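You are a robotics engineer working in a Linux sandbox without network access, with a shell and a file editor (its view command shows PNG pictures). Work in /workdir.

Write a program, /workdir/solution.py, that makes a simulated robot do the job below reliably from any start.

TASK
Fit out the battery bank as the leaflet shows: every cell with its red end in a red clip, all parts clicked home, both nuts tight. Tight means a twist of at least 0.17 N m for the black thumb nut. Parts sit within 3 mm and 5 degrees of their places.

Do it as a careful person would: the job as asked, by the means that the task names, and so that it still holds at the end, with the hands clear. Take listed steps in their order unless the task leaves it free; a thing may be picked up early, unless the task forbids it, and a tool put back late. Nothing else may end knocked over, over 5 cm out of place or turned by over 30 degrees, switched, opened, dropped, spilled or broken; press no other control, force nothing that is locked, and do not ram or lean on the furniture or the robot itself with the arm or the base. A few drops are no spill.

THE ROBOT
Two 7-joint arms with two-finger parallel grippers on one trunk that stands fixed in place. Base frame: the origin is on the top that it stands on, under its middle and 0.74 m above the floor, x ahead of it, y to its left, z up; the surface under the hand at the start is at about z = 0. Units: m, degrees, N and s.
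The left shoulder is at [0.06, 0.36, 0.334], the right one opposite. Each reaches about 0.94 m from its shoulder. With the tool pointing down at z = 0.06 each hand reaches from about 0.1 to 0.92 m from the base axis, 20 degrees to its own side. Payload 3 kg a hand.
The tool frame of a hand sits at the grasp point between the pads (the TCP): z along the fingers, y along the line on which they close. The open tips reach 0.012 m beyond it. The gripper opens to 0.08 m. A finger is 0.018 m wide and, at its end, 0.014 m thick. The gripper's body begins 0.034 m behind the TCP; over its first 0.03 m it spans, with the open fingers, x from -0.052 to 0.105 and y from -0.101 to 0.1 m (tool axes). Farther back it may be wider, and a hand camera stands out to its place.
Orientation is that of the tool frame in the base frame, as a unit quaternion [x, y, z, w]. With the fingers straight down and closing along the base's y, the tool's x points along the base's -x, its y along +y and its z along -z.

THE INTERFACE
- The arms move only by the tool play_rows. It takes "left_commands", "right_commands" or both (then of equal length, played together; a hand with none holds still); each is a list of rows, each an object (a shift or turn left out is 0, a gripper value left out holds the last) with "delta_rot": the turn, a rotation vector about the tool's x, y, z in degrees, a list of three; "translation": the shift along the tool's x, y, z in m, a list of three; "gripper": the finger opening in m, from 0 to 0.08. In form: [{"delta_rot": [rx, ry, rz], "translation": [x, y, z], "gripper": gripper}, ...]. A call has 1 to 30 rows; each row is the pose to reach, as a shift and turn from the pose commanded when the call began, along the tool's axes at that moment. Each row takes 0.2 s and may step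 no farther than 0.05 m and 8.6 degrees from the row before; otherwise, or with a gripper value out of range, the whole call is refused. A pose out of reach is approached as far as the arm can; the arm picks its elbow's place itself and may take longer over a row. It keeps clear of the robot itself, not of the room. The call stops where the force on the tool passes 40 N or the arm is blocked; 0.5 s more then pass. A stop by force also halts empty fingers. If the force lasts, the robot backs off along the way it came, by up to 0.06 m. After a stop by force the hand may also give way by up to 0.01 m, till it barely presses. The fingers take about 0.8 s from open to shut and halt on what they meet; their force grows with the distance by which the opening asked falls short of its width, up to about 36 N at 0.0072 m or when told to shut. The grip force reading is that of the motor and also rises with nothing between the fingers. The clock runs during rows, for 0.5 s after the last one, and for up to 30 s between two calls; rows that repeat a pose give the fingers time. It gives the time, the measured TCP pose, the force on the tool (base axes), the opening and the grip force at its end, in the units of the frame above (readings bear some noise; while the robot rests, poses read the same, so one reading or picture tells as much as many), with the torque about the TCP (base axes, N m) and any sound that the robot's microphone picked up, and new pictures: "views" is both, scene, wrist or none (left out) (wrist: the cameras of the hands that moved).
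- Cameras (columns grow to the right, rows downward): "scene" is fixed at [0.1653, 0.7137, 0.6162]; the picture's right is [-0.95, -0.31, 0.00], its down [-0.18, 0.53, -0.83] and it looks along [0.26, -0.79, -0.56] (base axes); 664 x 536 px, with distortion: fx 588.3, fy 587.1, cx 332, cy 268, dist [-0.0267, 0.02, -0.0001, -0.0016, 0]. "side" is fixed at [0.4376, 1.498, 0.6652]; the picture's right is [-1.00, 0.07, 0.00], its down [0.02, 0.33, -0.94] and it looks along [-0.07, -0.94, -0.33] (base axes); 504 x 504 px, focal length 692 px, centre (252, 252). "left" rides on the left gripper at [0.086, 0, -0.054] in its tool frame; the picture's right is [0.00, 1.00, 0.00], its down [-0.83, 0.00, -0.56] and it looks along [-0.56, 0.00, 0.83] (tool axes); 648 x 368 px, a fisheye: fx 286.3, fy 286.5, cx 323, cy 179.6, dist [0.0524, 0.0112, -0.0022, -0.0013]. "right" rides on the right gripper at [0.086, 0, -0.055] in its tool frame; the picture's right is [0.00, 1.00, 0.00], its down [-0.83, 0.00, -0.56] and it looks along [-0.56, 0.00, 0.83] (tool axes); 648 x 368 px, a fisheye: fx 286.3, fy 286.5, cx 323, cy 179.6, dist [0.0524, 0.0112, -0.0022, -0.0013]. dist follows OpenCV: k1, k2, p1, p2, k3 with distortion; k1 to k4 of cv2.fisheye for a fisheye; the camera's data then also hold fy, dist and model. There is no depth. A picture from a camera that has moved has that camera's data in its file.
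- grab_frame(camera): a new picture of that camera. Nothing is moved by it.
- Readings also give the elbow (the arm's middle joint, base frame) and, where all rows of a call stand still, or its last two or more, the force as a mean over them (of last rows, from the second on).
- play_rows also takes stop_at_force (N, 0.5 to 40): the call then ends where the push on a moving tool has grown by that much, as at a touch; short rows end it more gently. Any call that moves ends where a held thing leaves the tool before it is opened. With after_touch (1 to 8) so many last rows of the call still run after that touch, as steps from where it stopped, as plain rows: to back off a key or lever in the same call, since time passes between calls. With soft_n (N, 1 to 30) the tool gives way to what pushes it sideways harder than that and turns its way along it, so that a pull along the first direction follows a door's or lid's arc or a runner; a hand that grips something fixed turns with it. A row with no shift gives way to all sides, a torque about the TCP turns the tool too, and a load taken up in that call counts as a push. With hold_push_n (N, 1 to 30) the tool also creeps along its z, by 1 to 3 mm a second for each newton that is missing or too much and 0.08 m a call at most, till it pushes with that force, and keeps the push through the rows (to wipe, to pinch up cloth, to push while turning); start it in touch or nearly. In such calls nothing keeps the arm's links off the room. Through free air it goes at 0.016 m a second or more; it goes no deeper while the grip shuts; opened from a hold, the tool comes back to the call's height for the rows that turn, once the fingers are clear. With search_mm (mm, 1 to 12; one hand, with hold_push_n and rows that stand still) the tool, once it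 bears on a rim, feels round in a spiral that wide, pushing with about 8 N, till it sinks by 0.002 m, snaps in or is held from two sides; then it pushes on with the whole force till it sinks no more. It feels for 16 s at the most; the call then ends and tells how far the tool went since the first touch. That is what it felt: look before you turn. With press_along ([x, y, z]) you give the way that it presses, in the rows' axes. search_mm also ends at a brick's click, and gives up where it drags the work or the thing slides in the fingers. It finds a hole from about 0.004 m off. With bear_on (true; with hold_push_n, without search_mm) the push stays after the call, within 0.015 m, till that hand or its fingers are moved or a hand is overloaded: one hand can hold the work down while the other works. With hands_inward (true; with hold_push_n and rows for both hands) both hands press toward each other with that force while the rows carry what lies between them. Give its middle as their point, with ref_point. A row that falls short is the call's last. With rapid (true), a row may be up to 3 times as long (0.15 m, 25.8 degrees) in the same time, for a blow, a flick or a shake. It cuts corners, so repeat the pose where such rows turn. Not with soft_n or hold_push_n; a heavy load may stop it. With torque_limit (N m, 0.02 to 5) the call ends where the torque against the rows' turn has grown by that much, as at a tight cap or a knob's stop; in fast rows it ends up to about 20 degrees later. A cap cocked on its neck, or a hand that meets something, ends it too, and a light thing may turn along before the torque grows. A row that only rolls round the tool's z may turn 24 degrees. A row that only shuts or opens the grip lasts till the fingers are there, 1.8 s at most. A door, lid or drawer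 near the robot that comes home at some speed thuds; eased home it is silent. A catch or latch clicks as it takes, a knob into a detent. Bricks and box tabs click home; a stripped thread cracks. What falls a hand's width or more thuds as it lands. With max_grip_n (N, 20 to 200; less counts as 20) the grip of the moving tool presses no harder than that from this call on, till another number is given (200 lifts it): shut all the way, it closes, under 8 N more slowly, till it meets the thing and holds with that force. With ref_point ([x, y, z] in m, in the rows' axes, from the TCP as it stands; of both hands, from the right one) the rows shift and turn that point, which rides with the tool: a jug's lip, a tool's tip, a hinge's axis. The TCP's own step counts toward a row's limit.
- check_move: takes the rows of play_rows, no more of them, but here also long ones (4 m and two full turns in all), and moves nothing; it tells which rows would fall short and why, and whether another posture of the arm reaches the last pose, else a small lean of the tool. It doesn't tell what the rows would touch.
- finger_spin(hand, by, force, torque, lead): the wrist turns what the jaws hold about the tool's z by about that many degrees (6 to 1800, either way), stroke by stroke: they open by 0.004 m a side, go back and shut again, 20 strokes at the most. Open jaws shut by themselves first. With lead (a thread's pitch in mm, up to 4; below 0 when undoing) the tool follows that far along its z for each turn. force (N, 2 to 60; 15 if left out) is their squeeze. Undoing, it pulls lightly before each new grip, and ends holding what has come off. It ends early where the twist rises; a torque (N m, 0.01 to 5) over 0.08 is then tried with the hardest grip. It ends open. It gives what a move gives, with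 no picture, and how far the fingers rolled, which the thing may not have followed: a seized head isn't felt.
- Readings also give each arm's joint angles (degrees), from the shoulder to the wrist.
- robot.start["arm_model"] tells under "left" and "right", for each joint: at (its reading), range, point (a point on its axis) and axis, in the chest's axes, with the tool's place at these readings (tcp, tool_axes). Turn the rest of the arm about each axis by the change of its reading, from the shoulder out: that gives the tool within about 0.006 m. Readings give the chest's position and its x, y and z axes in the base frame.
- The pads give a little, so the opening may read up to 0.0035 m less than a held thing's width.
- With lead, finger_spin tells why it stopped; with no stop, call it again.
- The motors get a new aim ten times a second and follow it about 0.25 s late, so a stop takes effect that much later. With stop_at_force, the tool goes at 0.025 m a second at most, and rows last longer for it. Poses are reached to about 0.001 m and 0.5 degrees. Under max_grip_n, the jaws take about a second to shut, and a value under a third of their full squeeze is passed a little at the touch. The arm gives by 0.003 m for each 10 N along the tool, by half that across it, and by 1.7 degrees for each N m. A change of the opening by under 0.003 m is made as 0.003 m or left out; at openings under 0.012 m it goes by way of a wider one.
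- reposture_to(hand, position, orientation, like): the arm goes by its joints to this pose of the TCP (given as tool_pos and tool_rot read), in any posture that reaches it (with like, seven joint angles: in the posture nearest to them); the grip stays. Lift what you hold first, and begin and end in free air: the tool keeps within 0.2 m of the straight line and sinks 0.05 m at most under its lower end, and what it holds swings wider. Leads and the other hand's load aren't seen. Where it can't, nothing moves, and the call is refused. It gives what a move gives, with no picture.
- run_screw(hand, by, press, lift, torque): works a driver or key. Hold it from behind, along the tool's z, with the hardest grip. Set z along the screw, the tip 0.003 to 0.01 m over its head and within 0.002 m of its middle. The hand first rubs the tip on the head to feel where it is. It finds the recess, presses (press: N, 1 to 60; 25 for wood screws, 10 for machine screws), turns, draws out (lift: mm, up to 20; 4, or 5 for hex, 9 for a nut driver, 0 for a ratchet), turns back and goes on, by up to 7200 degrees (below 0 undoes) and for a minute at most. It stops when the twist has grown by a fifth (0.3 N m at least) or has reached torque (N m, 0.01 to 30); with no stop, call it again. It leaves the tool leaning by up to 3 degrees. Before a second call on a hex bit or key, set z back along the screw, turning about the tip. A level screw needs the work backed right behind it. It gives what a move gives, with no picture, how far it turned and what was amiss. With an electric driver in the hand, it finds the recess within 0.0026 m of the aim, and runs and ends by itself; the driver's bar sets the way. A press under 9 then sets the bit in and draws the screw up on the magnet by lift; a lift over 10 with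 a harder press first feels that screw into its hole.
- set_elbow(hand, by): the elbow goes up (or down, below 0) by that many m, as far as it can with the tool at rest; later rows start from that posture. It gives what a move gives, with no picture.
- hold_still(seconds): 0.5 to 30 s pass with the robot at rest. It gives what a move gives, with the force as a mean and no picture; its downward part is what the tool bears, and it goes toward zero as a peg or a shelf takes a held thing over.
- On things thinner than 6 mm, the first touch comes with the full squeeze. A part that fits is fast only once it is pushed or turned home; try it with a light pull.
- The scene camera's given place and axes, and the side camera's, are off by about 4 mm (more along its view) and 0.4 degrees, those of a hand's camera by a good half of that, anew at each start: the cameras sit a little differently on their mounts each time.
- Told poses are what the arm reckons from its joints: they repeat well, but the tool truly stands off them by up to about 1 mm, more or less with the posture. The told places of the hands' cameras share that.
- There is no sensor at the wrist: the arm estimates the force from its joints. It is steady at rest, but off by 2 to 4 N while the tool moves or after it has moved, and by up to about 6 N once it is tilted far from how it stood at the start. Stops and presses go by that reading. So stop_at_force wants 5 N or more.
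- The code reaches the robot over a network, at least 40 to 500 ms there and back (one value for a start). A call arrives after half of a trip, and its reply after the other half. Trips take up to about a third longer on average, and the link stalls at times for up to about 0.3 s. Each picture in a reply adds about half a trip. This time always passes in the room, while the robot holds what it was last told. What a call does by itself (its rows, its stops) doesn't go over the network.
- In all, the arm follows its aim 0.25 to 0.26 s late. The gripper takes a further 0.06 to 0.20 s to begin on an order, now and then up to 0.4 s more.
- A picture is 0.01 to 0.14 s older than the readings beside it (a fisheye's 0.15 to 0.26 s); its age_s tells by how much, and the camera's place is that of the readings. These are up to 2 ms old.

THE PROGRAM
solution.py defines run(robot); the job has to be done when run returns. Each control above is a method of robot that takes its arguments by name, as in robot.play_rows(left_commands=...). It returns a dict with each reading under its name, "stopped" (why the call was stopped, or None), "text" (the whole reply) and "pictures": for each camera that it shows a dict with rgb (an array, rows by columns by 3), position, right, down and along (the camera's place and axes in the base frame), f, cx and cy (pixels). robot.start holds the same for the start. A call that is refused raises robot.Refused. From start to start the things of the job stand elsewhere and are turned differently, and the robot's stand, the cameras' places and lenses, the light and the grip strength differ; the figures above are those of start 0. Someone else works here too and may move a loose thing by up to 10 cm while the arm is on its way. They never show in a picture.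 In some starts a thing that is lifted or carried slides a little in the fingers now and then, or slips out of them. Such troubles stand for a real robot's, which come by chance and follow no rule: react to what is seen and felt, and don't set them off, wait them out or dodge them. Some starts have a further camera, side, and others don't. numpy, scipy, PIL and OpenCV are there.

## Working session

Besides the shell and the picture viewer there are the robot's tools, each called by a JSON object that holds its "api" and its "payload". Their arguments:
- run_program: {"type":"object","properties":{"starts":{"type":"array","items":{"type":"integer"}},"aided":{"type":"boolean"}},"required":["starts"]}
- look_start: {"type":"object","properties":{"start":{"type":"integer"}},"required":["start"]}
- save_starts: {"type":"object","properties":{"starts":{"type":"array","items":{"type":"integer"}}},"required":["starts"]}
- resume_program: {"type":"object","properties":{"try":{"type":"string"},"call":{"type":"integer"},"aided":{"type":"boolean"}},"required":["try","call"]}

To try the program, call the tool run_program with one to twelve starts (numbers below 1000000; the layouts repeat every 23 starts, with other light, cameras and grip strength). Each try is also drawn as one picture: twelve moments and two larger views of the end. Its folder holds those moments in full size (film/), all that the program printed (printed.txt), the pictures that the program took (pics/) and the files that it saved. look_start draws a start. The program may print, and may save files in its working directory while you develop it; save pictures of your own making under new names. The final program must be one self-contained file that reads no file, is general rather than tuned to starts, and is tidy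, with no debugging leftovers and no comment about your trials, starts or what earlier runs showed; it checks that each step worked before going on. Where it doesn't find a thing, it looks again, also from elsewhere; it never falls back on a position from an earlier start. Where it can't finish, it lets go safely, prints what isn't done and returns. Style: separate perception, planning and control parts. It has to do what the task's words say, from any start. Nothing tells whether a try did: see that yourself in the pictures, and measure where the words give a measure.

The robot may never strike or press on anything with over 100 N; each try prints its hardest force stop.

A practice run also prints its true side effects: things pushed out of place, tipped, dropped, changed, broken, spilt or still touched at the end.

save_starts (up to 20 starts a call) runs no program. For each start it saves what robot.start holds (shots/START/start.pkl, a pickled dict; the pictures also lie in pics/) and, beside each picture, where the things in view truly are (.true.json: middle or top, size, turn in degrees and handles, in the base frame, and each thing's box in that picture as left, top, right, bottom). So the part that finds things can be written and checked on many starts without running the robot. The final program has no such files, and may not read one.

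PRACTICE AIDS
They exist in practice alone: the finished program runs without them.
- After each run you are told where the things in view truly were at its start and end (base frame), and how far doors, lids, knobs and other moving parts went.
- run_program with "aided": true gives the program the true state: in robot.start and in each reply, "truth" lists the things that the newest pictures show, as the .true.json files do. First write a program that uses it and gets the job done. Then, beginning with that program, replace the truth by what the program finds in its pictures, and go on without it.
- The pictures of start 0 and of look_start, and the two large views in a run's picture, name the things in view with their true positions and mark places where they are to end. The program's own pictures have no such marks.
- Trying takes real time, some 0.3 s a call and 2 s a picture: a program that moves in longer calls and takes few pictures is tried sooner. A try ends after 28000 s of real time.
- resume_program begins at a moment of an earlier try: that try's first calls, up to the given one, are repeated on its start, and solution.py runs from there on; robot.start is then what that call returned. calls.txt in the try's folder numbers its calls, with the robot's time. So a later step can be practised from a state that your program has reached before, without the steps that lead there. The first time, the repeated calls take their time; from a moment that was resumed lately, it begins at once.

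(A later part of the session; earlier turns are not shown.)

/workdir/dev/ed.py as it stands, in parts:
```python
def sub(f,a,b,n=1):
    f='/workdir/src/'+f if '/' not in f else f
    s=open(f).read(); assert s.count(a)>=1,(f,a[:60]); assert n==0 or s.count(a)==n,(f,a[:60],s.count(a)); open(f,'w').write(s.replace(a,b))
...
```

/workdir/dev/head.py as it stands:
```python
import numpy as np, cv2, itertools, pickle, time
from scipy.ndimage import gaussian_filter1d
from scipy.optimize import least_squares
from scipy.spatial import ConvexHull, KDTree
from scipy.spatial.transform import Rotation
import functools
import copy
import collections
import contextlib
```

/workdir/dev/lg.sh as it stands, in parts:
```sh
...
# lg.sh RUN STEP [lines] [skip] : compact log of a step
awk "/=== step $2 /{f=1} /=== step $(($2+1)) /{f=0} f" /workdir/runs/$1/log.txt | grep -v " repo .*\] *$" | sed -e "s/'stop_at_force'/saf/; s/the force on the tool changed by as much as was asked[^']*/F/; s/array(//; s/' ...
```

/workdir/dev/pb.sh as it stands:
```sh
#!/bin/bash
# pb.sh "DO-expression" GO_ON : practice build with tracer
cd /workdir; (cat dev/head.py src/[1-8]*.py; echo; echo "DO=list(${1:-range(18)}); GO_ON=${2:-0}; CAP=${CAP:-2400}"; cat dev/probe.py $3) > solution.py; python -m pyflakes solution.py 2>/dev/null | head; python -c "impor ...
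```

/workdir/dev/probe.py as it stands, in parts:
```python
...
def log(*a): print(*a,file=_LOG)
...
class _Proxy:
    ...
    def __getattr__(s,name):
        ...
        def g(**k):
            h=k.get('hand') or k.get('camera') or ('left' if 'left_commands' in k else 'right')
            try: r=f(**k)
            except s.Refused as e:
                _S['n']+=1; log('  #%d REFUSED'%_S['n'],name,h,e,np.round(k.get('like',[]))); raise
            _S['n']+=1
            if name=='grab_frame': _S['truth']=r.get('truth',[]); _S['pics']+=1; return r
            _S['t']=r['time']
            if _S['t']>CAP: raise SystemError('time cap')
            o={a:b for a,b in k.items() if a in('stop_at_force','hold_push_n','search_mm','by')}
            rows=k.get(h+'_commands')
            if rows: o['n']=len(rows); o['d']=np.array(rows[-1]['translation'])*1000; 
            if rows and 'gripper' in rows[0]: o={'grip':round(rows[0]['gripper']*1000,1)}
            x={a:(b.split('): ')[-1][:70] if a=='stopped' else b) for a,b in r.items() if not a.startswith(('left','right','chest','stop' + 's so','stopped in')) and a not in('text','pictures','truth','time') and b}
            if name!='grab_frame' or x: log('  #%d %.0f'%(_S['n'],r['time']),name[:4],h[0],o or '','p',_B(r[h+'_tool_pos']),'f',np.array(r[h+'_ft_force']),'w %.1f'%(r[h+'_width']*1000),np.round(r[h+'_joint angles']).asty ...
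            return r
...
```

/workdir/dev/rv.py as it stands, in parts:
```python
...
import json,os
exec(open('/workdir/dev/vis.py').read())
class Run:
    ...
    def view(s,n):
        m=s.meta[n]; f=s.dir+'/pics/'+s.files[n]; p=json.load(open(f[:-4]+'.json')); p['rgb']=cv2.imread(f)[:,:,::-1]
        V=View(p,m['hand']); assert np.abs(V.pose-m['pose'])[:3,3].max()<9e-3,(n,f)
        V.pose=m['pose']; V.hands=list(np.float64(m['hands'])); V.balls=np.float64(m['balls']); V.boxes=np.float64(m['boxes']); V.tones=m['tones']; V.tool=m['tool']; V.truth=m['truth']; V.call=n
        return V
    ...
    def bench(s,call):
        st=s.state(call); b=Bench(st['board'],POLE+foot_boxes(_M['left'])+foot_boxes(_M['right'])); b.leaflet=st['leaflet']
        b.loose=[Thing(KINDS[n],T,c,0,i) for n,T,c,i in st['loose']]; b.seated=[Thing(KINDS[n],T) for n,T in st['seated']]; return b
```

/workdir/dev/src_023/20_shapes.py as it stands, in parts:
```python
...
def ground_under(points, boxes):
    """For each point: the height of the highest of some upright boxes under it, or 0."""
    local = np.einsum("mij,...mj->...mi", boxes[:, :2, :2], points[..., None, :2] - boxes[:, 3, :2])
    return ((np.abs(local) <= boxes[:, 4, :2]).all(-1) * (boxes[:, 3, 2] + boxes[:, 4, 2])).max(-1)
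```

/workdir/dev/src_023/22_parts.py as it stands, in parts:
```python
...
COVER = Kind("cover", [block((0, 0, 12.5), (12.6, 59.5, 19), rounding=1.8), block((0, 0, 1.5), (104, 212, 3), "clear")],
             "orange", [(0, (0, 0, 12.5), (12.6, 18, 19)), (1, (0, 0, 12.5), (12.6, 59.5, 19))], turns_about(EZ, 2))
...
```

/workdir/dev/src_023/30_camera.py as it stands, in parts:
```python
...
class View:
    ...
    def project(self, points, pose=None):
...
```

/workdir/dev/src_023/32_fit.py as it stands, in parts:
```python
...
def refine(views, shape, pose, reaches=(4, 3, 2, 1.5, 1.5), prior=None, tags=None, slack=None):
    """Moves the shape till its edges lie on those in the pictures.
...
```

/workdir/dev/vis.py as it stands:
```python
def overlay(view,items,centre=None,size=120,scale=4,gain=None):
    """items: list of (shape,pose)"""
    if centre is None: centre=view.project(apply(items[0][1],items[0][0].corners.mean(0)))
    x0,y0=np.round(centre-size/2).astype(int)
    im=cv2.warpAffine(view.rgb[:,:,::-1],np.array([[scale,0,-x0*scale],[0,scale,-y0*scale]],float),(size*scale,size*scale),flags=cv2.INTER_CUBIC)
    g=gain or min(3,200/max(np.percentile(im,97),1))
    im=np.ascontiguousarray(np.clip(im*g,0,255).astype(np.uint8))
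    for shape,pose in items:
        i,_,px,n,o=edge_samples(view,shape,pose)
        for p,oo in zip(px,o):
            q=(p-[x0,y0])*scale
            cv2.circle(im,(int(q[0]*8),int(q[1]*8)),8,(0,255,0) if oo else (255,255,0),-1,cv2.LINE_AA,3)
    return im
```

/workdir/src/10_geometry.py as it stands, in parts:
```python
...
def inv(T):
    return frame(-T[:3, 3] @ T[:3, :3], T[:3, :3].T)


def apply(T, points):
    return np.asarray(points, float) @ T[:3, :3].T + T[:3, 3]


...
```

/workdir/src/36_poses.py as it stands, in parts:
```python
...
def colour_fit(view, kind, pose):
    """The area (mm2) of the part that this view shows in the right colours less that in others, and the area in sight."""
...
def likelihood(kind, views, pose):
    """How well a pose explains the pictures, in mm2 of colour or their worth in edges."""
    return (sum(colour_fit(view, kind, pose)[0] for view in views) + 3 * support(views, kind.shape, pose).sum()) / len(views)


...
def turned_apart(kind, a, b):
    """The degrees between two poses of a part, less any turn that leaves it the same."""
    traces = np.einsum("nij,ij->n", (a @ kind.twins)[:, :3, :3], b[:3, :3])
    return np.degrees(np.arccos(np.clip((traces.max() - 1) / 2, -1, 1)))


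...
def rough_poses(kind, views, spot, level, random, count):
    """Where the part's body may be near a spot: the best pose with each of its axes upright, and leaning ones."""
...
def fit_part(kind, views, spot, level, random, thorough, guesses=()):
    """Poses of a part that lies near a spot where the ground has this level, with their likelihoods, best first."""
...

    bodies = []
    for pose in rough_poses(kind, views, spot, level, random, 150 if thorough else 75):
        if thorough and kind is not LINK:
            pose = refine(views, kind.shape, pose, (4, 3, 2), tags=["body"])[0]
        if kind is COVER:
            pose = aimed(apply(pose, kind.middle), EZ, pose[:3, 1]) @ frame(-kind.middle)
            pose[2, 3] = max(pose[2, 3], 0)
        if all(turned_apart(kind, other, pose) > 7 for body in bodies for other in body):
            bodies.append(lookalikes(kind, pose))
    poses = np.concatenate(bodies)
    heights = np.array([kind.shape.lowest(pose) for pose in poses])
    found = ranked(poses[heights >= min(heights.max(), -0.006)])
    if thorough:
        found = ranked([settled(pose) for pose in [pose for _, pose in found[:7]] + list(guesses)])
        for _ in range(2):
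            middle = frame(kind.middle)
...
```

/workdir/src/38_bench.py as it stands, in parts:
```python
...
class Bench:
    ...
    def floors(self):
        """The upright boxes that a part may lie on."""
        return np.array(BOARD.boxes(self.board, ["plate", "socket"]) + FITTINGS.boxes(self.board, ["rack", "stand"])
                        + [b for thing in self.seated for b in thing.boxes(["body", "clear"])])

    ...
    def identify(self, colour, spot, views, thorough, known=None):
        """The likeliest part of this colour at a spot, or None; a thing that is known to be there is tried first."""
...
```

```bash
cd /workdir; cat > dev/z1.py <<'E'
from rv import *
for name in ('023_start26','023_start32','023_start37'):
  R=Run(name)
  for r in R.rec:
    if r[0]=='identify' and r[1]=='orange' and r[3][-1]<330:
        b=R.bench(r[3][-1]); 
        if any(t.kind is COVER for t in b.seated): continue
        V=[R.view(n) for n in r[3]]; out=[]
        for seed in range(4):
            b.random=np.random.default_rng(seed); t=b.identify('orange',r[2],V,True); out.append(t and '%s %.0f'%(t.kind.name[:6],t.lead))
        print(name,r[3],(apply(inv(b.board),r[2])*1000).round(),r[4] and r[4][0],out,flush=True)
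E
export OMP_NUM_THREADS=1 OPENBLAS_NUM_THREADS=1; timeout 500 python dev/z1.py; cat dev/feas.py
```

```text
023_start26 [82] [172. -13.  14.] orange fuse ['cover 597', 'cover 640', 'cover 631', 'orange 262']
023_start26 [176] [ 252. -314.    6.] orange fuse ['orange 646', 'orange 647', 'orange 646', 'orange 640']
023_start26 [176, 178, 182] [ 251. -315.    4.] orange fuse ['orange 585', 'orange 552', 'orange 539', 'orange 544']
023_start26 [259] [ 226. -311.   21.] orange fuse ['orange 576', 'orange 577', 'orange 576', 'orange 563']
023_start26 [259, 262, 265] [ 251. -314.    4.] orange fuse ['orange 568', 'orange 515', 'orange 526', 'orange 527']
023_start32 [42] [143. -42.  12.] cover ['cover 585', 'orange 219', 'cover 585', 'orange 76']
023_start32 [214] [142. -41.  12.] cover ['cover 692', 'orange 147', 'cover 715', 'cover 717']
023_start37 [300] [154.  -1.  12.] cover ['orange 48', 'orange 281', 'cover 100', 'cover 812']
from ld import *
def world(i):
    B=pickle.load(open(f'cal/{i}.pkl','rb'))[0]; bench=make_bench(i,B); P=pickle.load(open(f'cal/q{i}.pkl','rb'))
    for n,T in P.items(): bench.loose.append(Thing(KINDS[n],T))
    S=pickle.load(open(f'cal/s{i}.pkl','rb'))
    for t in data(i)['truth']:
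        k=KINDS[t['name']]; c=np.array(t['centre']); a=np.radians(t['yaw']); d=np.array([np.cos(a),np.sin(a),0])
        if k is COVER: bench.loose.append(Thing(k,aimed(c*[1,1,0],EZ,d)))
        if k is CELL:
            c[2]=0.0176 if c[2]>0.015 else 0.0106
            m=[T for n,T,cr in S if n=='cell' and np.linalg.norm(T[:3,3]-c)<0.012]
            if m and m[0][:3,1]@d>0: d=-d
            bench.loose.append(Thing(k,aimed(c,EZ,-d+(0 if not m or abs(m[0][2,1])<0.1 else EZ*m[0][2,1]))))
    for n,T,cr in S:
        if n=='nut' and cr>0.5: bench.loose.append(Thing(NUT,frame(apply(T,NUT.middle)*[1,1,0])))
    return bench
def rest(P,holds,meet):
    s=holds[0].hand[0]; lean=lean_of(holds[0].tool)
    for _ in range(4):
        if not meet: return s+'%d/%d'%(lean,lean_of(holds[-1].tool))
        s+=holds[1].hand[0]; holds,meet=P.plan([Hold(holds[1].hand,holds[1].grasp,holds[1].width)],True)
        if not holds: break
    return s+'BAD'
def study(i,only=None):
    bench=world(i); out=[]; base=_M['right'].shoulder
    for n,(kind,pl) in enumerate(STEPS):
        if only and n not in only: bench.loose=[x for x in bench.loose if x is not next((l for l in bench.loose if l.kind is kind),None)]; bench.seated.append(Thing(kind,bench.board@shift(*np.array(pl)*MM))); continue
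        place=bench.board@shift(*np.array(pl)*MM); mine=[l for l in bench.loose if l.kind is kind]
        t0=time.time(); res='NONE'; l=None
        for l in mine:
            P=Planner(_M,bench.obstacles(l),{h:READY for h in HANDS},kind,place)
            pk=P.picks(l.pose); holds,meet=P.plan(pk)
            if holds: res=rest(P,holds,meet); break
        else:
          if mine:
            res='<%d'%(np.linalg.norm((l.spot-base)[:2])*1000)
            for _ in range(4):
                P=Planner(_M,bench.obstacles(l),{h:READY for h in HANDS},kind,place); rnd=np.random.default_rng(_)
                if not any(map(P.reached_seats,HANDS)): res+=' NOSEAT'; break
                h=next(filter(P.reaches,P.picks(l.pose)),None); d=rest_for(P,h,bench.board,rnd) if h else drag_of(P,l,rnd)
                if not d: res+=' XXX(p%d @%s)'%(len(pk),(apply(inv(bench.board),l.spot)[:2]*1000).round().astype(int)); break
                if h: l.pose=d.tool@inv(d.grasp); res+=' stage%s'%(apply(inv(bench.board),l.spot)[:2]*1000).round().astype(int)
                else: d,st=d; l.pose=moved(l.pose,st); res+=' %s%d%s:%d'%(d.hand[0],lean_of(d.tool).round(),'o' if d.opening else '',np.linalg.norm(st)*1000)
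                P=Planner(_M,bench.obstacles(l),{h:READY for h in HANDS},kind,place); holds,meet=P.plan(P.picks(l.pose))
                if holds: res+=' '+rest(P,holds,meet); break
            else: res+=' XXX'
            res+='>'
        bench.loose=[x for x in bench.loose if x is not l]; bench.seated.append(Thing(kind,place))
        if res[0]=='<' or res=='NONE' or len(res.rstrip('0123456789/'))>3 or time.time()-t0>12: out.append('%s:%s%s'%(kind.name[:2]+kind.name.split()[-1][:1],res,'[%.0f]'%(time.time()-t0) if time.time()-t0>5 else ''))
    print(i,' '.join(out),flush=True)
from ld import _M
if __name__=='__main__':
    for i in map(int,sys.argv[1:]): study(i)
```

```bash
cd /workdir; cat > dev/z1.py <<'E'
from rv import *
np.set_printoptions(precision=1)
R=Run('023_start37')
r=[r for r in R.rec if r[0]=='identify' and r[1]=='orange' and r[3]==[300]][0]
b=R.bench(300); V=[R.view(300)]; T=r[4][1]; lv=ground_under(r[2],b.floors())
print('ref',likelihood(COVER,V,T),colour_fit(V[0],COVER,T),(apply(inv(b.board),T[:3,3])*1000),lv, np.linalg.norm(V[0].eye-r[2]), V[0].project(r[2][None]))
for seed in range(4):
    rnd=np.random.default_rng(seed)
    for p in rough_poses(COVER,V,r[2],lv,rnd,150):
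        q=refine(V,COVER.shape,p,(4,3,2),tags=['body'])[0]
        print(seed,'d',(apply(p,COVER.middle)-apply(T,COVER.middle))*1000,'y',p[:3,1]@T[:3,:3],'->',(apply(q,COVER.middle)-apply(T,COVER.middle))*1000,q[:3,1]@T[:3,:3]*57)
    f=fit_part(COVER,V,r[2],lv,np.random.default_rng(seed),True)[0]; print('   best',round(f[0]),(f[1]-T)[:3,3]*1000,turned_apart(COVER,f[1],T))
E
export OMP_NUM_THREADS=1 OPENBLAS_NUM_THREADS=1; python dev/z1.py; sed -n '/^def climb/,/^def /p' src/32_fit.py
```

```text
ref 1346.3560283309853 (np.float64(1064.648352085979), np.float64(1127.9584345283356)) [154.2  -0.6  -0. ] 0.0 0.16085736615453883 [[282.6 179.6]]
0 d [-3.3  0.1 -6. ] y [-0.1  1.   0. ] -> [-11.2   2.5 -20.6] [ 0.5 57.   0.8]
0 d [-0.9 -0.3 -1.6] y [-0. -1. -0.] -> [-0.9 -0.3 -1.6] [ -0.5 -57.   -0. ]
0 d [-0.3 -0.   1.5] y [0.1 1.  0.1] -> [-0.3 -0.   1.5] [ 3.  56.7  4.9]
0 d [-0.1  0.   1.2] y [0.1 1.  0.1] -> [-0.1  0.   1.2] [ 4.5 56.6  5.4]
0 d [-1.1 -0.3 -1.6] y [-0. -1.  0.] -> [-1.1 -0.3 -1.6] [ -0.5 -57.    0.1]
   best 0 [-11.2   2.5  24. ] 175.93170330814453
1 d [-3.2  0.4 -5.5] y [ 0.1 -1.  -0. ] -> [-11.2   2.5 -20.6] [ -0.5 -57.   -0.8]
1 d [0.1 0.2 0.4] y [-0. -1. -0.] -> [ 0.3 -0.   0.6] [ -0.3 -57.   -0.5]
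1 d [0.7 1.  3. ] y [0.1 1.  0.1] -> [-0.1  0.1  1.2] [ 1.  57.   1.7]
1 d [0.7 0.3 3. ] y [0.1 1.  0.1] -> [0.3 0.  1.9] [ 0.7 57.   1.2]
1 d [-0.4  0.  -0.3] y [-0. -1.  0.] -> [ 0.3 -0.   0.6] [ -0.3 -57.   -0.5]
   best 0 [-11.2   2.5  24. ] 175.9361258509278
2 d [-3.5  0.5 -5.9] y [-0.1  1.   0. ] -> [-3.5  0.5 -5.9] [-2.9 56.9  0. ]
2 d [-0.5 -0.2 -0.4] y [-0. -1. -0.] -> [ 0.3 -0.   0.5] [ -0.3 -57.   -0.4]
2 d [0.6 0.8 3.2] y [0.1 1.  0.1] -> [-0.2  0.2  1. ] [ 1.1 57.   1.9]
2 d [0.9 0.2 3.3] y [0.1 1.  0.2] -> [-0.2  0.2  1. ] [ 1.1 57.   1.9]
2 d [ 0.4 -0.2  0.8] y [ 0. -1.  0.] -> [ 0.3 -0.   0.6] [ -0.3 -57.   -0.4]
   best 657 [-3.2  0.1  1.5] 9.643316934520433
3 d [-3.3 -0.1 -6.1] y [-0.1  1.   0. ] -> [-3.3 -0.1 -6.1] [-3.2 56.9  0. ]
3 d [-0.1  0.1  0.1] y [-0.  1.  0.] -> [-0.1  0.1  0.1] [-0. 57.  0.]
3 d [ 0.5 -0.5  2.2] y [ 0.  -1.   0.1] -> [-0.9 -0.   0.8] [  2.9 -56.5   6.9]
3 d [-0.3 -0.3  0.8] y [ 0.  -1.   0.1] -> [-2.8 -0.1 -1. ] [  3.6 -56.4   7.5]
3 d [-0.1  0.1  0.1] y [-0.  1.  0.] -> [-0.1  0.1  0.1] [-0. 57.  0.]
   best 1370 [-0.3  0.1  0.2] 1.5997107014775127
def climb(merit, poses, random, rounds, step, swing, axis=None):
    """Random hill climbing from many poses at once; given an axis, they turn about it alone."""
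    best = merit(poses)
    tries = 16
    for scale in np.geomspace(1, 0.12, rounds):
        moves = random.normal(size=(len(poses), tries, 6)) * scale * np.array([step] * 3 + [np.radians(swing)] * 3)
        moves *= random.random(moves.shape) < 0.6
        if axis is not None:
            moves[..., 3:] = moves[..., 3:4] * axis
        trials = np.repeat(poses[:, None], tries, 1)
        trials[..., :3, 3] += moves[..., :3]
        trials[..., :3, :3] = (Rotation.from_rotvec(moves[..., 3:].reshape(-1, 3)).as_matrix()
                               .reshape(len(poses), tries, 3, 3) @ trials[..., :3, :3])
        merits = merit(trials.reshape(-1, 4, 4)).reshape(len(poses), tries)
        rows, top = np.arange(len(poses)), merits.argmax(1)
        better = merits[rows, top] > best
        poses = np.where(better[:, None, None], trials[rows, top], poses)
        best = np.maximum(best, merits[rows, top])
    order = np.argsort(-best)
    return poses[order], best[order]
```

```bash
cd /workdir; cat > /tmp/e5.py <<'E'
import sys; sys.path.insert(0,'/workdir/dev')
from ed import *
f='36_poses.py'
sub(f,'''        if all(turned_apart(kind, other, pose) > 7 for body in bodies for other in body):''','''        if all(turned_apart(kind, other, pose) > 7 or np.linalg.norm(apply(other - pose, kind.middle)) > 0.003
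               for body in bodies for other in body):''')
E
python /tmp/e5.py; cat > dev/z1.py <<'E'
from rv import *
for name in ('023_start26','023_start32','023_start37'):
  R=Run(name)
  for r in R.rec:
    if r[0]=='identify' and r[1]=='orange' and r[3] in ([82],[42],[214],[300]):
        b=R.bench(r[3][-1]); 
        V=[R.view(n) for n in r[3]]; out=[]
        for seed in range(6):
            b.random=np.random.default_rng(seed); t=b.identify('orange',r[2],V,True); out.append(t and '%s %.0f'%(t.kind.name[:6],t.lead))
        print(name,r[3],out,flush=True)
E
export OMP_NUM_THREADS=1 OPENBLAS_NUM_THREADS=1; timeout 500 python dev/z1.py; cat dev/pall.sh; cat dev/p1.py | head -40
```

```text
023_start26 [82] ['cover 600', 'cover 640', 'cover 631', 'cover 571', 'cover 581', 'cover 623']
023_start32 [42] ['cover 585', 'cover 585', 'cover 585', 'cover 589', 'cover 691', 'cover 644']
023_start32 [214] ['cover 692', 'cover 660', 'cover 715', 'cover 717', 'cover 594', 'cover 672']
023_start37 [300] ['cover 999', 'cover 814', 'cover 814', 'cover 812', 'cover 859', 'cover 782']
(python p1.py 0,1,2,3,4,5,6,7,8,9,10,11 > /tmp/a.txt; cp ../view/a.png ../view/b.png) & sleep 8; python p1.py 12,13,14,15,16,17,18,19,20,21,22 > /tmp/b.txt; wait; cat /tmp/a.txt /tmp/b.txt | tr -d '\n' | sed 's/s\([0-9]\)/s\n\1/g'
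from ld import *
for i in map(int,sys.argv[1].split(',')):
    d,vs,B=cal_views(i); out={}; line=''; bench=make_bench(i,B); E=[]
    old=pickle.load(open(f'cal/p{i}.pkl','rb')); bench.loose=[Thing(KINDS[n],T) for n,T in old.items()]
    for t in d['truth']:
        k=KINDS[t['name']]
        if k in(CELL,COVER,NUT) or k.name in out: continue
        c=np.array(t['centre']); use=[dress2(v,bench) for v in vs if v.tag==t['name']]
        if not use: continue
        t0=time.time(); th=bench.identify(k.colour,c+[0.003,-0.003,0],use,True)
        if not th or th.kind is not k: line+=f' [{k.name}: {th and th.kind.name}]'; out[k.name]=old[k.name]; continue
        p=out[k.name]=th.pose
        e=(true_centre(k,p)-c)*1000; tilt=np.degrees(np.arccos(np.clip(p[2,2],-1,1))); E.append(e)
        if np.linalg.norm(e)>2.8 or abs(tilt-t["tilt"])>2 or not th.flat: 
            line+=f" [{k.name} n{len(use)} e{e.round(1)} tilt {tilt:.0f}/{t['tilt']} {'flat' if th.flat else 'FREE'} lead {th.lead:.0f}]"
        for v in use: v.cache={}
    print(i,np.std(E,0).round(1),line,flush=True); pickle.dump(out,open(f'cal/q{i}.pkl','wb'))
```

```bash
cd /workdir; CAP=1400 dev/pb.sh "[6,7,8]" 1; cd dev; export OMP_NUM_THREADS=1 OPENBLAS_NUM_THREADS=1; (nohup python feas.py 10 4 17 9 21 2 3 14 8 7 1 12 13 16 19 22 0 5 6 11 15 18 20 > /tmp/feas1.txt 2>&1 &)
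```

```text
(no output)
```

{"api": "run_program", "payload": {"starts": [33,49,55,25], "aided": true}}

```text
start 33: the program ran to its end; ended at 676 s after 269 calls; force stops 1, the hardest at 40 N; side effects: none; picture: runs/024_start33/film.png
truly, at the start (base frame, m): cell cover middle [0.444, -0.429, 0.011], turned -85.0 degrees; yellow fuse middle [0.123, -0.751, 0.005], turned 38.0 degrees; green fuse middle [0.085, -0.567, 0.005], turned -105.0 degrees; orange fuse middle [0.415, -0.864, 0.005], turned 27.0 degrees; blue fuse middle [0.143, -0.667, 0.005], turned 104.0 degrees; black relay middle [0.488, -0.816, 0.014], turned 156.0 degrees; purple relay middle [0.097, -0.495, 0.014], turned 115.0 degrees; volt meter middle [0.046, -0.77, 0.014], turned 67.0 degrees; charging module middle [0.435, -0.619, 0.013], turned -53.0 degrees; isolator link middle [0.273, -0.81, 0.008], turned 120.0 degrees; battery cell middle [0.139, -0.219, 0.011], turned 34.0 degrees; battery cell middle [0.25, -0.205, 0.018], turned 90.0 degrees; battery cell middle [0.29, -0.205, 0.018], turned -90.0 degrees; battery cell middle [0.328, -0.205, 0.018], turned -90.0 degrees; battery cell middle [0.366, -0.205, 0.018], turned 90.0 degrees; battery cell middle [0.443, -0.283, 0.011], turned 7.0 degrees
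truly, at the end (base frame, m): cell cover middle [0.294, -0.398, 0.059], turned 90.0 degrees; yellow fuse middle [0.123, -0.751, 0.005], turned 38.0 degrees; green fuse middle [0.085, -0.567, 0.005], turned -105.0 degrees; orange fuse middle [0.415, -0.864, 0.005], turned 27.0 degrees; blue fuse middle [0.143, -0.667, 0.005], turned 104.0 degrees; black relay middle [0.488, -0.816, 0.014], turned 156.0 degrees; purple relay middle [0.097, -0.495, 0.014], turned 115.0 degrees; volt meter middle [0.046, -0.77, 0.014], turned 67.0 degrees; charging module middle [0.435, -0.619, 0.013], turned -53.0 degrees; isolator link middle [0.273, -0.81, 0.008], turned 120.0 degrees; battery cell middle [0.139, -0.219, 0.011], turned 34.0 degrees; battery cell middle [0.25, -0.205, 0.018], turned 90.0 degrees; battery cell middle [0.29, -0.205, 0.018], turned -90.0 degrees; battery cell middle [0.328, -0.205, 0.018], turned -90.0 degrees; battery cell middle [0.366, -0.205, 0.018], turned 90.0 degrees; battery cell middle [0.443, -0.283, 0.011], turned 7.0 degrees
All parts are in their places and both nuts are tight.
6:47 7:263 8:288 | t 676 pics 33 cpu 54

start 49: the program ran to its end; ended at 747 s after 288 calls; force stops 0; side effects: none; picture: runs/024_start49/film.png
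truly, at the start (base frame, m): cell cover middle [0.515, -0.36, 0.011], turned -93.0 degrees; yellow fuse middle [0.536, -0.716, 0.005], turned -4.0 degrees; green fuse middle [0.148, -0.44, 0.005], turned -103.0 degrees; orange fuse middle [0.595, -0.668, 0.005], turned -96.0 degrees; blue fuse middle [0.298, -0.849, 0.005], turned 163.0 degrees; black relay middle [0.537, -0.553, 0.014], turned -172.0 degrees; purple relay middle [0.073, -0.582, 0.014], turned -113.0 degrees; volt meter middle [0.385, -0.766, 0.013], turned 32.0 degrees; charging module middle [0.154, -0.628, 0.015], turned 28.0 degrees; isolator link middle [0.463, -0.527, 0.008], turned -170.0 degrees; battery cell middle [0.122, -0.168, 0.011], turned -95.0 degrees; battery cell middle [0.3, -0.155, 0.018], turned 90.0 degrees; battery cell middle [0.34, -0.155, 0.018], turned -90.0 degrees; battery cell middle [0.378, -0.155, 0.018], turned -90.0 degrees; battery cell middle [0.416, -0.155, 0.018], turned 90.0 degrees; battery cell middle [0.499, -0.235, 0.01], turned 16.0 degrees
truly, at the end (base frame, m): cell cover middle [0.342, -0.348, 0.059], turned -90.0 degrees; yellow fuse middle [0.536, -0.716, 0.005], turned -4.0 degrees; green fuse middle [0.148, -0.44, 0.005], turned -103.0 degrees; orange fuse middle [0.595, -0.668, 0.005], turned -96.0 degrees; blue fuse middle [0.298, -0.849, 0.005], turned 163.0 degrees; black relay middle [0.537, -0.553, 0.014], turned -172.0 degrees; purple relay middle [0.073, -0.582, 0.014], turned -113.0 degrees; volt meter middle [0.385, -0.766, 0.013], turned 32.0 degrees; charging module middle [0.154, -0.628, 0.015], turned 28.0 degrees; isolator link middle [0.463, -0.527, 0.008], turned -170.0 degrees; battery cell middle [0.122, -0.168, 0.011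], turned -95.0 degrees; battery cell middle [0.3, -0.155, 0.018], turned 90.0 degrees; battery cell middle [0.34, -0.155, 0.018], turned -90.0 degrees; battery cell middle [0.378, -0.155, 0.018], turned -90.0 degrees; battery cell middle [0.416, -0.155, 0.018], turned 90.0 degrees; battery cell middle [0.498, -0.231, 0.011], turned 15.0 degrees
All parts are in their places and both nuts are tight.
6:48 7:268 8:358 | t 747 pics 39 cpu 58

start 55: the program ran to its end; ended at 563 s after 241 calls; force stops 0; side effects: none; picture: runs/024_start55/film.png
truly, at the start (base frame, m): cell cover middle [0.485, -0.489, 0.011], turned -89.0 degrees; yellow fuse middle [0.426, -0.673, 0.005], turned 99.0 degrees; green fuse middle [0.378, -0.883, 0.005], turned -43.0 degrees; orange fuse middle [0.162, -0.449, 0.005], turned -102.0 degrees; blue fuse middle [0.178, -0.657, 0.005], turned 86.0 degrees; black relay middle [0.137, -0.771, 0.014], turned -48.0 degrees; purple relay middle [0.438, -0.874, 0.014], turned -62.0 degrees; volt meter middle [0.435, -0.633, 0.014], turned -4.0 degrees; charging module middle [0.534, -0.737, 0.015], turned 71.0 degrees; isolator link middle [0.243, -0.685, 0.008], turned -176.0 degrees; battery cell middle [0.209, -0.24, 0.015], turned 7.0 degrees; battery cell middle [0.3, -0.255, 0.018], turned 90.0 degrees; battery cell middle [0.34, -0.255, 0.018], turned -90.0 degrees; battery cell middle [0.378, -0.255, 0.018], turned -90.0 degrees; battery cell middle [0.416, -0.255, 0.018], turned 90.0 degrees; battery cell middle [0.439, -0.352, 0.01], turned -47.0 degrees
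truly, at the end (base frame, m): cell cover middle [0.342, -0.448, 0.059], turned -90.0 degrees; yellow fuse middle [0.426, -0.673, 0.005], turned 99.0 degrees; green fuse middle [0.378, -0.883, 0.005], turned -43.0 degrees; orange fuse middle [0.162, -0.449, 0.005], turned -102.0 degrees; blue fuse middle [0.178, -0.657, 0.005], turned 86.0 degrees; black relay middle [0.137, -0.771, 0.014], turned -48.0 degrees; purple relay middle [0.438, -0.874, 0.014], turned -62.0 degrees; volt meter middle [0.435, -0.633, 0.014], turned -4.0 degrees; charging module middle [0.534, -0.737, 0.015], turned 71.0 degrees; isolator link middle [0.243, -0.685, 0.008], turned -176.0 degrees; battery cell middle [0.209, -0.24, 0.015], turned 7.0 degrees; battery cell middle [0.3, -0.255, 0.018], turned 90.0 degrees; battery cell middle [0.34, -0.255, 0.018], turned -90.0 degrees; battery cell middle [0.378, -0.255, 0.018], turned -90.0 degrees; battery cell middle [0.416, -0.255, 0.018], turned 90.0 degrees; battery cell middle [0.439, -0.352, 0.01], turned -47.0 degrees
All parts are in their places and both nuts are tight.
6:41 7:217 8:238 | t 563 pics 28 cpu 34

start 25: the program ran to its end; ended at 720 s after 309 calls; force stops 0; side effects: none; picture: runs/024_start25/film.png
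truly, at the start (base frame, m): cell cover middle [0.452, -0.281, 0.011], turned -88.0 degrees; yellow fuse middle [0.307, -0.533, 0.005], turned 174.0 degrees; green fuse middle [0.371, -0.531, 0.005], turned -22.0 degrees; orange fuse middle [0.018, -0.514, 0.005], turned 135.0 degrees; blue fuse middle [0.263, -0.737, 0.005], turned -121.0 degrees; black relay middle [0.438, -0.472, 0.014], turned -110.0 degrees; purple relay middle [0.075, -0.638, 0.014], turned -172.0 degrees; volt meter middle [0.567, -0.645, 0.014], turned -164.0 degrees; charging module middle [0.496, -0.478, 0.015], turned -143.0 degrees; isolator link middle [0.187, -0.753, 0.008], turned -168.0 degrees; battery cell middle [0.157, -0.104, 0.015], turned 22.0 degrees; battery cell middle [0.25, -0.105, 0.018], turned 90.0 degrees; battery cell middle [0.29, -0.105, 0.018], turned -90.0 degrees; battery cell middle [0.328, -0.105, 0.018], turned -90.0 degrees; battery cell middle [0.366, -0.105, 0.018], turned 90.0 degrees; battery cell middle [0.473, -0.139, 0.011], turned -121.0 degrees
truly, at the end (base frame, m): cell cover middle [0.293, -0.299, 0.059], turned -90.0 degrees; yellow fuse middle [0.307, -0.533, 0.005], turned 174.0 degrees; green fuse middle [0.371, -0.531, 0.005], turned -22.0 degrees; orange fuse middle [0.018, -0.514, 0.005], turned 135.0 degrees; blue fuse middle [0.263, -0.737, 0.005], turned -121.0 degrees; black relay middle [0.438, -0.472, 0.014], turned -110.0 degrees; purple relay middle [0.075, -0.638, 0.014], turned -172.0 degrees; volt meter middle [0.567, -0.645, 0.014], turned -164.0 degrees; charging module middle [0.496, -0.478, 0.015], turned -143.0 degrees; isolator link middle [0.187, -0.753, 0.008], turned -168.0 degrees; battery cell middle [0.157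, -0.104, 0.015], turned 22.0 degrees; battery cell middle [0.25, -0.105, 0.018], turned 90.0 degrees; battery cell middle [0.29, -0.105, 0.018], turned -90.0 degrees; battery cell middle [0.328, -0.105, 0.018], turned -90.0 degrees; battery cell middle [0.366, -0.105, 0.018], turned 90.0 degrees; battery cell middle [0.473, -0.139, 0.011], turned -121.0 degrees
All parts are in their places and both nuts are tight.
6:92 7:273 8:286 | t 720 pics 36 cpu 50
```

```bash
cd /workdir; cat /tmp/feas1.txt; awk '/=== step 7/{f=1} /=== step 8/{f=0} f' runs/024_start33/log.txt | sed -e "s/'stop_at_force'/saf/; s/the force on the tool changed by as much as was asked[^']*/F/; s/array(//; s/'//g; s/  */ /g; s/\[ /[/g; s/, d: [^}]*//" | grep -v "grip: 31" | cut -c1-175 | tail -62
```

```text
10 grf:<204 stage[163 125] lrl14/15>[9] blf:<312 NOSEAT>
4 cec:<372 l40:20 lr45/0>[15] yef:<131 XXX(p4 @[-150 -112])>[22] blf:<511 stage[ 229 -426] rlr0/29>[13]
17 pur:<154 r36:211 rlr0/0>[31] yef:<524 r0:44 XXX(p0 @[ 151 -169])> blf:rlrlrBAD[8] isl:rlr7/15[15]
9 yef:<486 stage[227 247] lrlrlBAD>[10] orf:<133 r36o:212 rlr0/14>[14] blf:rlrlrBAD
21 yef:<125 r36o:212 rl14/0>[14] grf:<481 r0:20 rl14/0>[5] blf:rlrlrBAD
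2 yef:<305 r0:212 stage[160  83] lrl0/0>[17] grf:<348 r0:92 rlr30/30>[8] orf:<160 stage[157  67] lrl14/0>[14] isl:rlrlrBAD
3 nun:NONE grf:<115 r36o:211 rl14/0>[15]
14 orf:<507 r0:84 rlr15/29>[8]
8 nun:<599 r36:108 r14/14>[14] blr:<169 r6:212 rlr0/0>[35] blf:rlrlrBAD
7 pur:<136 r39:211 rl15/29>[13] grf:rlrlrBAD
1 isl:<147 r36:100 rl22/0>[27]
12 orf:<114 r52o:76 rl29/15>[16] blf:<231 r6:28 rlr0/0>[37] isl:<445 r0:76 rl7/0>
13 blr:<212 r8:11 rl14/0>[42] orf:<157 r4:52 rl29/14>[20]
16 orf:<119 r46o:123 rl14/0>[12]
19 pur:<141 r45:196 rl14/0>[18] blf:<385 r8:92 rl15/0>[11]
22 blr:<151 r36:76 rlr45/0>[37] grf:<123 r54o:164 lr14/0>[14] blf:<224 r6:28 rlr15/0>[34]
0 
5 grf:<305 l13o:140 rlr0/0>[17]
6 
 #73 148 repo r p [-0.5 -94.1 105. ] f [0.7 -0.6 -0.5] w 23.0 [91 52 -94 172 80 53 -19] 
held nut view 74 [0.1 0. -0.3 0. 1.2 -0. ] q 0.57 0.9s
 #75 151 play r {saf: 8, n: 3} p [0.4 -93.5 82.4] f [0. -1.6 1.3] w 23.0 tz -0.030 
 #76 153 play r {saf: 8, n: 14} p [-0.3 -94.2 72.4] f [0.3 -1.3 2.3] w 23.0 tz 0.000 {stopped: F}
 #77 154 play r {grip: 33.6} p [-0.3 -94.2 72.4] f [0.3 -1.4 1.5] w 33.1 tz 0.010 
 #78 156 play r {n: 5} p [0.1 -93.2 112.4] f [0.4 0.3 -0.9] w 33.1 tz 0.050 
 #79 159 repo r p [0.3 -94.5 108.5] f [0. -1.2 1.2] w 33.1 [88 49 -96 169 70 55 -45] 
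 #80 162 play r {saf: 8, n: 6} p [-0.5 -93.6 68.3] f [-0.7 -1.1 1.6] w 33.1 tz 0.020 
 #81 163 play r {grip: 0.0} p [-0.6 -94. 68.4] f [-1.3 -3.4 1.5] w 23.0 tz 0.020 
 #83 167 play r {saf: 20, n: 9} p [-0. -93.2 68.6] f [1. -1.4 0.2] w 32.0 [81 41 -79 169 79 37 -116] tz -0.090 
 #84 169 play r {grip: 18.6} p [0.5 -93.8 68.6] f [0.4 -1.2 1.5] w 23.0 tz -0.050 
 #85 176 play r {saf: 25, n: 19} p [-0.2 -94.9 68.3] f [-1.3 -3.1 4.6] w 23.0 [78 46 -83 169 89 52 21] tz 0.070 
 #87 182 play r {saf: 20, n: 19} p [0.4 -93.2 67.8] f [-0.3 -0.7 -0.5] w 32.0 [81 41 -79 169 81 37 -116] tz 0.070 
 #88 184 play r {grip: 18.6} p [0.7 -93.6 67.7] f [2.6 -1.9 0.1] w 22.7 tz 0.070 
 #89 188 play r {saf: 25, n: 19} p [-0.3 -95. 67.5] f [2.2 -6.4 0.4] w 22.7 [77 46 -83 169 90 51 21] tz -0.010 
 #91 195 play r {saf: 20, n: 20} p [-0.1 -92.6 67.8] f [1.6 0.6 0.2] w 31.7 [81 39 -79 170 80 35 -125] tz 0.040 
 #92 196 play r {grip: 18.6} p [0.9 -93.1 68.1] f [4.4 -1.6 0.4] w 23.0 tz 0.050 
 #93 201 play r {saf: 25, n: 20} p [-0.1 -94.6 67.7] f [1.7 -5.1 4.2] w 23.0 [77 46 -83 169 89 51 22] tz 0.030 
 #95 207 play r {saf: 20, n: 19} p [-1.1 -92.5 67.5] f [0.4 -0.9 0.7] w 32.0 [81 40 -79 169 80 37 -114] tz 0.010 
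 #96 209 play r {grip: 18.6} p [-0. -94.1 67.2] f [2.7 -5.5 0.2] w 23.0 tz -0.010 
 #97 215 play r {saf: 25, n: 19} p [-0.1 -94.3 66.8] f [0. -1.4 1. ] w 23.0 [77 46 -83 169 90 51 22] tz -0.020 
 #99 221 play r {saf: 20, n: 20} p [0.4 -93.7 68.8] f [0.3 0.3 0.2] w 32.0 [81 39 -79 170 80 35 -124] tz 0.020 
 #100 222 play r {grip: 18.6} p [0.5 -93.9 68.8] f [0.4 0.1 0.4] w 23.0 tz 0.030 
 #101 228 play r {saf: 25, n: 20} p [-0.3 -94.8 68.4] f [-1.5 -1.4 4.8] w 23.0 [78 46 -84 169 90 51 22] tz 0.080 
 #103 234 play r {saf: 20, n: 20} p [-0.1 -93.2 66.7] f [2. -0.1 0.1] w 31.3 [81 40 -78 169 80 35 -124] tz 0.030 
 #104 236 play r {grip: 18.6} p [0.4 -93.6 67.1] f [2.2 -0.8 0.6] w 23.0 tz -0.020 
 #105 243 play r {saf: 25, n: 20} p [-0.5 -95.1 66.5] f [-0.7 -5.5 0.9] w 23.0 [77 46 -83 169 89 51 22] tz 0.020 
 #107 249 play r {saf: 20, n: 20} p [-0. -94.3 69.3] f [0.4 -0.3 0. ] w 31.3 [81 40 -79 170 80 36 -124] tz -0.160 
 #108 250 play r {grip: 18.6} p [-0. -94.4 69.3] f [0.7 -0.4 0. ] w 23.0 tz -0.200 
 #109 253 play r {saf: 25, n: 22} p [-0. -94.4 69.2] f [-0.1 -0.8 1.7] w 23.0 [80 43 -81 168 78 43 -87] tz 0.100 {stopped: the torque grew by the amount asked; the commanded p
 #111 256 play r {saf: 20, n: 4} p [-0.1 -93.2 68.2] f [0.9 0. 0.1] w 32.0 [81 41 -79 169 80 37 -117] tz 0.030 
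 #112 258 play r {grip: 18.6} p [0.6 -93.7 68.3] f [0.7 -0.1 1. ] w 23.0 tz -0.040 
 #113 264 play r {saf: 25, n: 19} p [-0.4 -95. 68. ] f [2.5 -5.2 3.9] w 23.0 [77 46 -83 169 89 52 20] tz 0.030 
 #115 271 play r {saf: 20, n: 19} p [-0.3 -93. 67.6] f [0.6 -0.5 1.5] w 32.0 [81 41 -79 169 80 37 -117] tz 0.030 
 #116 273 play r {grip: 18.6} p [0.4 -93.7 67.9] f [2.9 -5.8 1.5] w 23.0 tz 0.040 
 #117 277 play r {saf: 25, n: 19} p [-0.2 -94.8 67.7] f [0. -3.1 3.9] w 23.0 [77 46 -83 169 89 51 20] tz -0.020 
 #119 284 play r {saf: 20, n: 19} p [0.7 -93.2 68.1] f [1. -1.2 0.4] w 32.0 [81 40 -79 169 80 36 -117] tz -0.080 
 #120 286 play r {grip: 18.6} p [0.9 -93.6 68. ] f [0.7 -1.2 0.4] w 23.0 tz -0.070 
 #121 293 play r {saf: 25, n: 20} p [-0.4 -95.2 67.7] f [1.6 -5.9 3.7] w 23.0 [78 46 -83 170 91 50 29] tz -0.020 
 #123 300 play r {saf: 20, n: 22} p [-0.4 -92.4 67.3] f [-1.2 -0.3 0.8] w 32.0 [81 40 -78 170 81 35 -127] tz 0.030 
 #124 301 play r {grip: 18.6} p [0.8 -93.1 67.4] f [1.8 -2.3 -0.4] w 23.0 tz -0.010 
 #125 307 play r {saf: 25, n: 22} p [-0.6 -95.2 67.3] f [2.2 -9.4 0.7] w 23.0 [78 46 -83 170 91 51 29] tz -0.020 
 #127 314 play r {saf: 20, n: 22} p [-0.4 -91.8 68.2] f [0.3 -1.3 0.6] w 31.3 [82 39 -79 170 80 35 -126] tz -0.060 
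 #128 315 play r {grip: 18.6} p [1.2 -92.8 68.5] f [0.4 -1.9 0.1] w 23.0 tz -0.030 {stopped: the force on the tool passed its limit at 40 N (the readings are from }
 #129 321 play r {saf: 25, n: 22} p [-0.8 -95.8 68.1] f [-1.9 -6.2 3.5] w 23.0 [78 46 -83 170 90 50 29] tz -0.010 
 #131 328 play r {saf: 20, n: 20} p [1. -92.4 67.6] f [0.9 -0.8 -0.2] w 32.0 [81 40 -79 169 80 37 -117] tz -0.040 
 #132 329 play r {grip: 18.6} p [1.5 -92.9 67.5] f [3.5 -2.8 0.3] w 23.4 tz -0.020 
 #133 335 play r {saf: 25, n: 20} p [-0.8 -95.8 67.3] f [2.1 -9.6 1.5] w 23.4 [77 46 -83 170 91 50 29] tz 0.110 
 #135 343 play r {saf: 20, n: 22} p [0.2 -91.3 67.8] f [1. -0.3 1.3] w 31.3 [82 39 -79 170 80 35 -125] tz 0.030 
 #136 345 play r {grip: 18.6} p [1.7 -92.1 67.9] f [5.4 -3.8 1.2] w 23.0 tz 0.070 
 #137 350 play r {saf: 25, n: 22} p [-1. -95.9 67.8] f [-1. -5.9 0. ] w 22.7 [78 46 -83 170 91 50 30] tz -0.010 
 #139 356 play r {saf: 20, n: 20} p [0.6 -92.1 68. ] f [0.7 -0.7 0.6] w 31.7 [81 40 -79 170 80 36 -116] tz -0.080 
 #140 358 play r {grip: 18.6} p [1.5 -93. 68.5] f [3.5 -1.6 1. ] w 23.0 tz -0.030 
 #141 362 play r {saf: 25, n: 20} p [-0. -94.1 67.9] f [0.5 -1.1 0.2] w 22.7 [77 46 -83 168 83 51 -18] tz 0.040 {stopped: the torque grew by the amount asked; the commanded po
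 #143 367 play r {saf: 20, n: 14} p [0.4 -93.6 68.4] f [0.4 -1.3 0.5] w 31.7 [81 39 -79 170 79 35 -119] tz -0.030 
 #144 368 play r {grip: 18.6} p [0.6 -93.8 68.7] f [0.8 -1.8 0.5] w 23.0 tz -0.060 
 #145 371 play r {saf: 25, n: 20} p [0.3 -94.2 68.8] f [1.1 0.7 -0.8] w 22.7 [80 41 -80 169 78 39 -98] tz -0.210 {stopped: the torque grew by the amount asked; the commanded p
 #147 373 play r {saf: 20, n: 3} p [0.4 -93.7 68.9] f [0.5 -0.9 0. ] w 31.7 [81 39 -79 170 79 35 -119] tz 0.060 
 #148 374 play r {grip: 18.6} p [0.6 -93.8 68.9] f [-0.4 0.9 1.8] w 23.0 tz 0.170 
 #149 376 play r {saf: 25, n: 20} p [-0.4 -94.4 68.8] f [0.9 -0.6 0.5] w 22.7 [80 41 -80 169 77 39 -99] tz -0.110 {stopped: the torque grew by the amount asked; the commanded 
 #151 379 play r {n: 5} p [0.1 -94.1 109.5] f [0.8 -0.2 -1.5] w 31.7 tz -0.050 
confirm nut view 152 True [0.3 -0.2 0.4 -1.2 1.3 -0.1] q 0.89 
```

```bash
cd /workdir; cat > /tmp/n.py <<'E'
import re,sys,glob
for f in sorted(glob.glob('/workdir/runs/%s_start*/log.txt'%sys.argv[1])):
    out=[]
    for l in open(f):
        if l.startswith('=== step 7') or l.startswith('=== step 8'): out.append('\n'+f.split('/')[-2]+' '+l[9:10]+':')
        if l.startswith('TROUBLE'): out.append(l.strip())
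        m=re.search(r"play (.) \{'stop_at_force': (20|25), 'n': (\d+).* p \[(.*?)\] f.* w [\d.]+ \[(.*?)\] tz (\S+)(.*)",l)
        if m and out:
            p=[float(x) for x in m[4].split()]; q=m[5].split()
            if m[2]=='20': s='%s%.0f,%.0f>'%(m[1] if len(out[-1])>12 and out[-1][0]=='\n' else '',p[0],abs(p[1])-94); q0=int(q[6])
            else: out.append(s+'%.0f,%.0f/%d%s'%(p[0],abs(p[1])-94,abs(int(q[6])-q0),'T' if 'torque' in m[7] else '!' if 'stopp' in m[7] else ''))
    print(' '.join(out).replace('-0,','0,').replace(',-0',',0'))
E
python /tmp/n.py 024; grep -m1 -o "the torque grew.*" runs/024_start33/log.txt; grep -h TROUBLE runs/024_start*/log.txt
```

```text
024_start25 7: l0,0>0,0/164 -1,0>0,0/163 0,-1>0,0/164 -1,0>0,0/163 -2,0>0,0/164 -2,-1>0,1/163 -2,0>0,0/162 0,0>0,0/163 -1,0>0,0/163 -2,0>0,0/162 -2,1>0,-1/162 -2,0>0,0/163 -2,1>0,0/136T 0,0>0,0/162 0,0>0,0/19T 0,0>0,0/19T 0,0>0,0/25T 
024_start25 8: l0,0>0,0/148 0,0>0,0/148 0,0>0,0/149 0,0>0,0/149 0,0>0,0/149 0,1>0,0/148 0,-1>0,0/148 0,0>0,0/149 -1,0>1,0/149 0,0>0,0/149 -1,-1>0,0/149 0,-1>0,0/148 0,1>0,0/133T -1,0>0,0/69T 0,1>0,0/148 0,0>0,0/148 0,0>0,0/15T 0,0>0,0/18T 0,0>0,0/45T

024_start33 7: r0,-1>0,1/137 0,-1>0,1/137 0,-1>0,1/147 -1,-2>0,0/136 0,0>0,1/146 0,-1>0,1/146 0,0>0,0/37T 0,-1>0,1/137 0,-1>0,1/137 1,-1>0,1/146 0,-2>-1,1/156 0,-2>-1,2/155 1,-2>-1,2/146 0,-3>-1,2/155 1,-2>0,0/98T 0,0>0,0/21T 0,0>0,0/20T 
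024_start33 8: l-1,0>-1,0/153 1,1>0,-1/153 2,1>0,-1/143T 0,0>0,0/34T 0,0>0,0/153 1,0>0,0/69T 0,0>0,0/153 0,0>0,-1/153 0,0>0,0/153 0,0>-1,0/154 2,1>-1,-1/24T 0,0>0,0/33T 0,0>0,0/134T

024_start49 7: r0,0>0,0/170 0,0>0,0/169 0,-1>0,0/169 -1,-1>0,0/169 -2,-1>0,0/170 -2,0>0,-1/170 0,0>1,0/42T 0,0>0,0/169 -1,0>1,0/170 -1,0>0,0/9T 0,0>0,0/171 0,0>0,0/22T 0,0>0,0/170 -1,0>1,0/8T 0,0>0,0/170 -1,0>0,0/169 -1,-1>0,0/12T 0,0>0,0/56T 0,0>0,1/32T 
024_start49 8: l1,0>0,0/151 0,0>0,0/150 0,1>0,0/150 0,1>1,0/150 0,2>1,-1/150 0,3>2,-1/151 -1,1>1,0/151 0,0>0,0/150 1,1>1,0/150 0,1>0,0/88T 1,0>0,0/84T 0,0>0,0/152 0,0>0,0/152 0,0>2,0/123T 0,0>0,0/25T 0,0>0,0/25T

024_start55 7: r0,0>0,0/168 1,0>1,1/88T 0,0>0,0/168 0,0>0,0/167 0,0>0,0/168 0,0>0,1/168 0,-1>0,1/168 0,0>1,0/40T 0,1>0,0/168 0,0>0,0/168 0,-1>0,0/103T 0,0>0,0/168 0,-1>0,1/167 0,0>0,0/167 0,-1>1,0/59T 0,0>0,0/4T 0,0>1,0/10T 
024_start55 8: l0,0>0,0/159 0,0>1,0/158 0,0>1,0/158 -1,1>0,1/53T 0,0>0,0/158 0,1>1,0/159 0,1>1,0/159 0,1>1,0/159 -1,0>1,0/159 -1,0>1,-1/160 0,0>0,0/159 0,0>1,0/158 0,1>1,0/159 -1,1>0,1/60T 0,1>0,0/26T 0,0>0,0/2T
the torque grew by the amount asked; the commanded pose is now the mea'}
```

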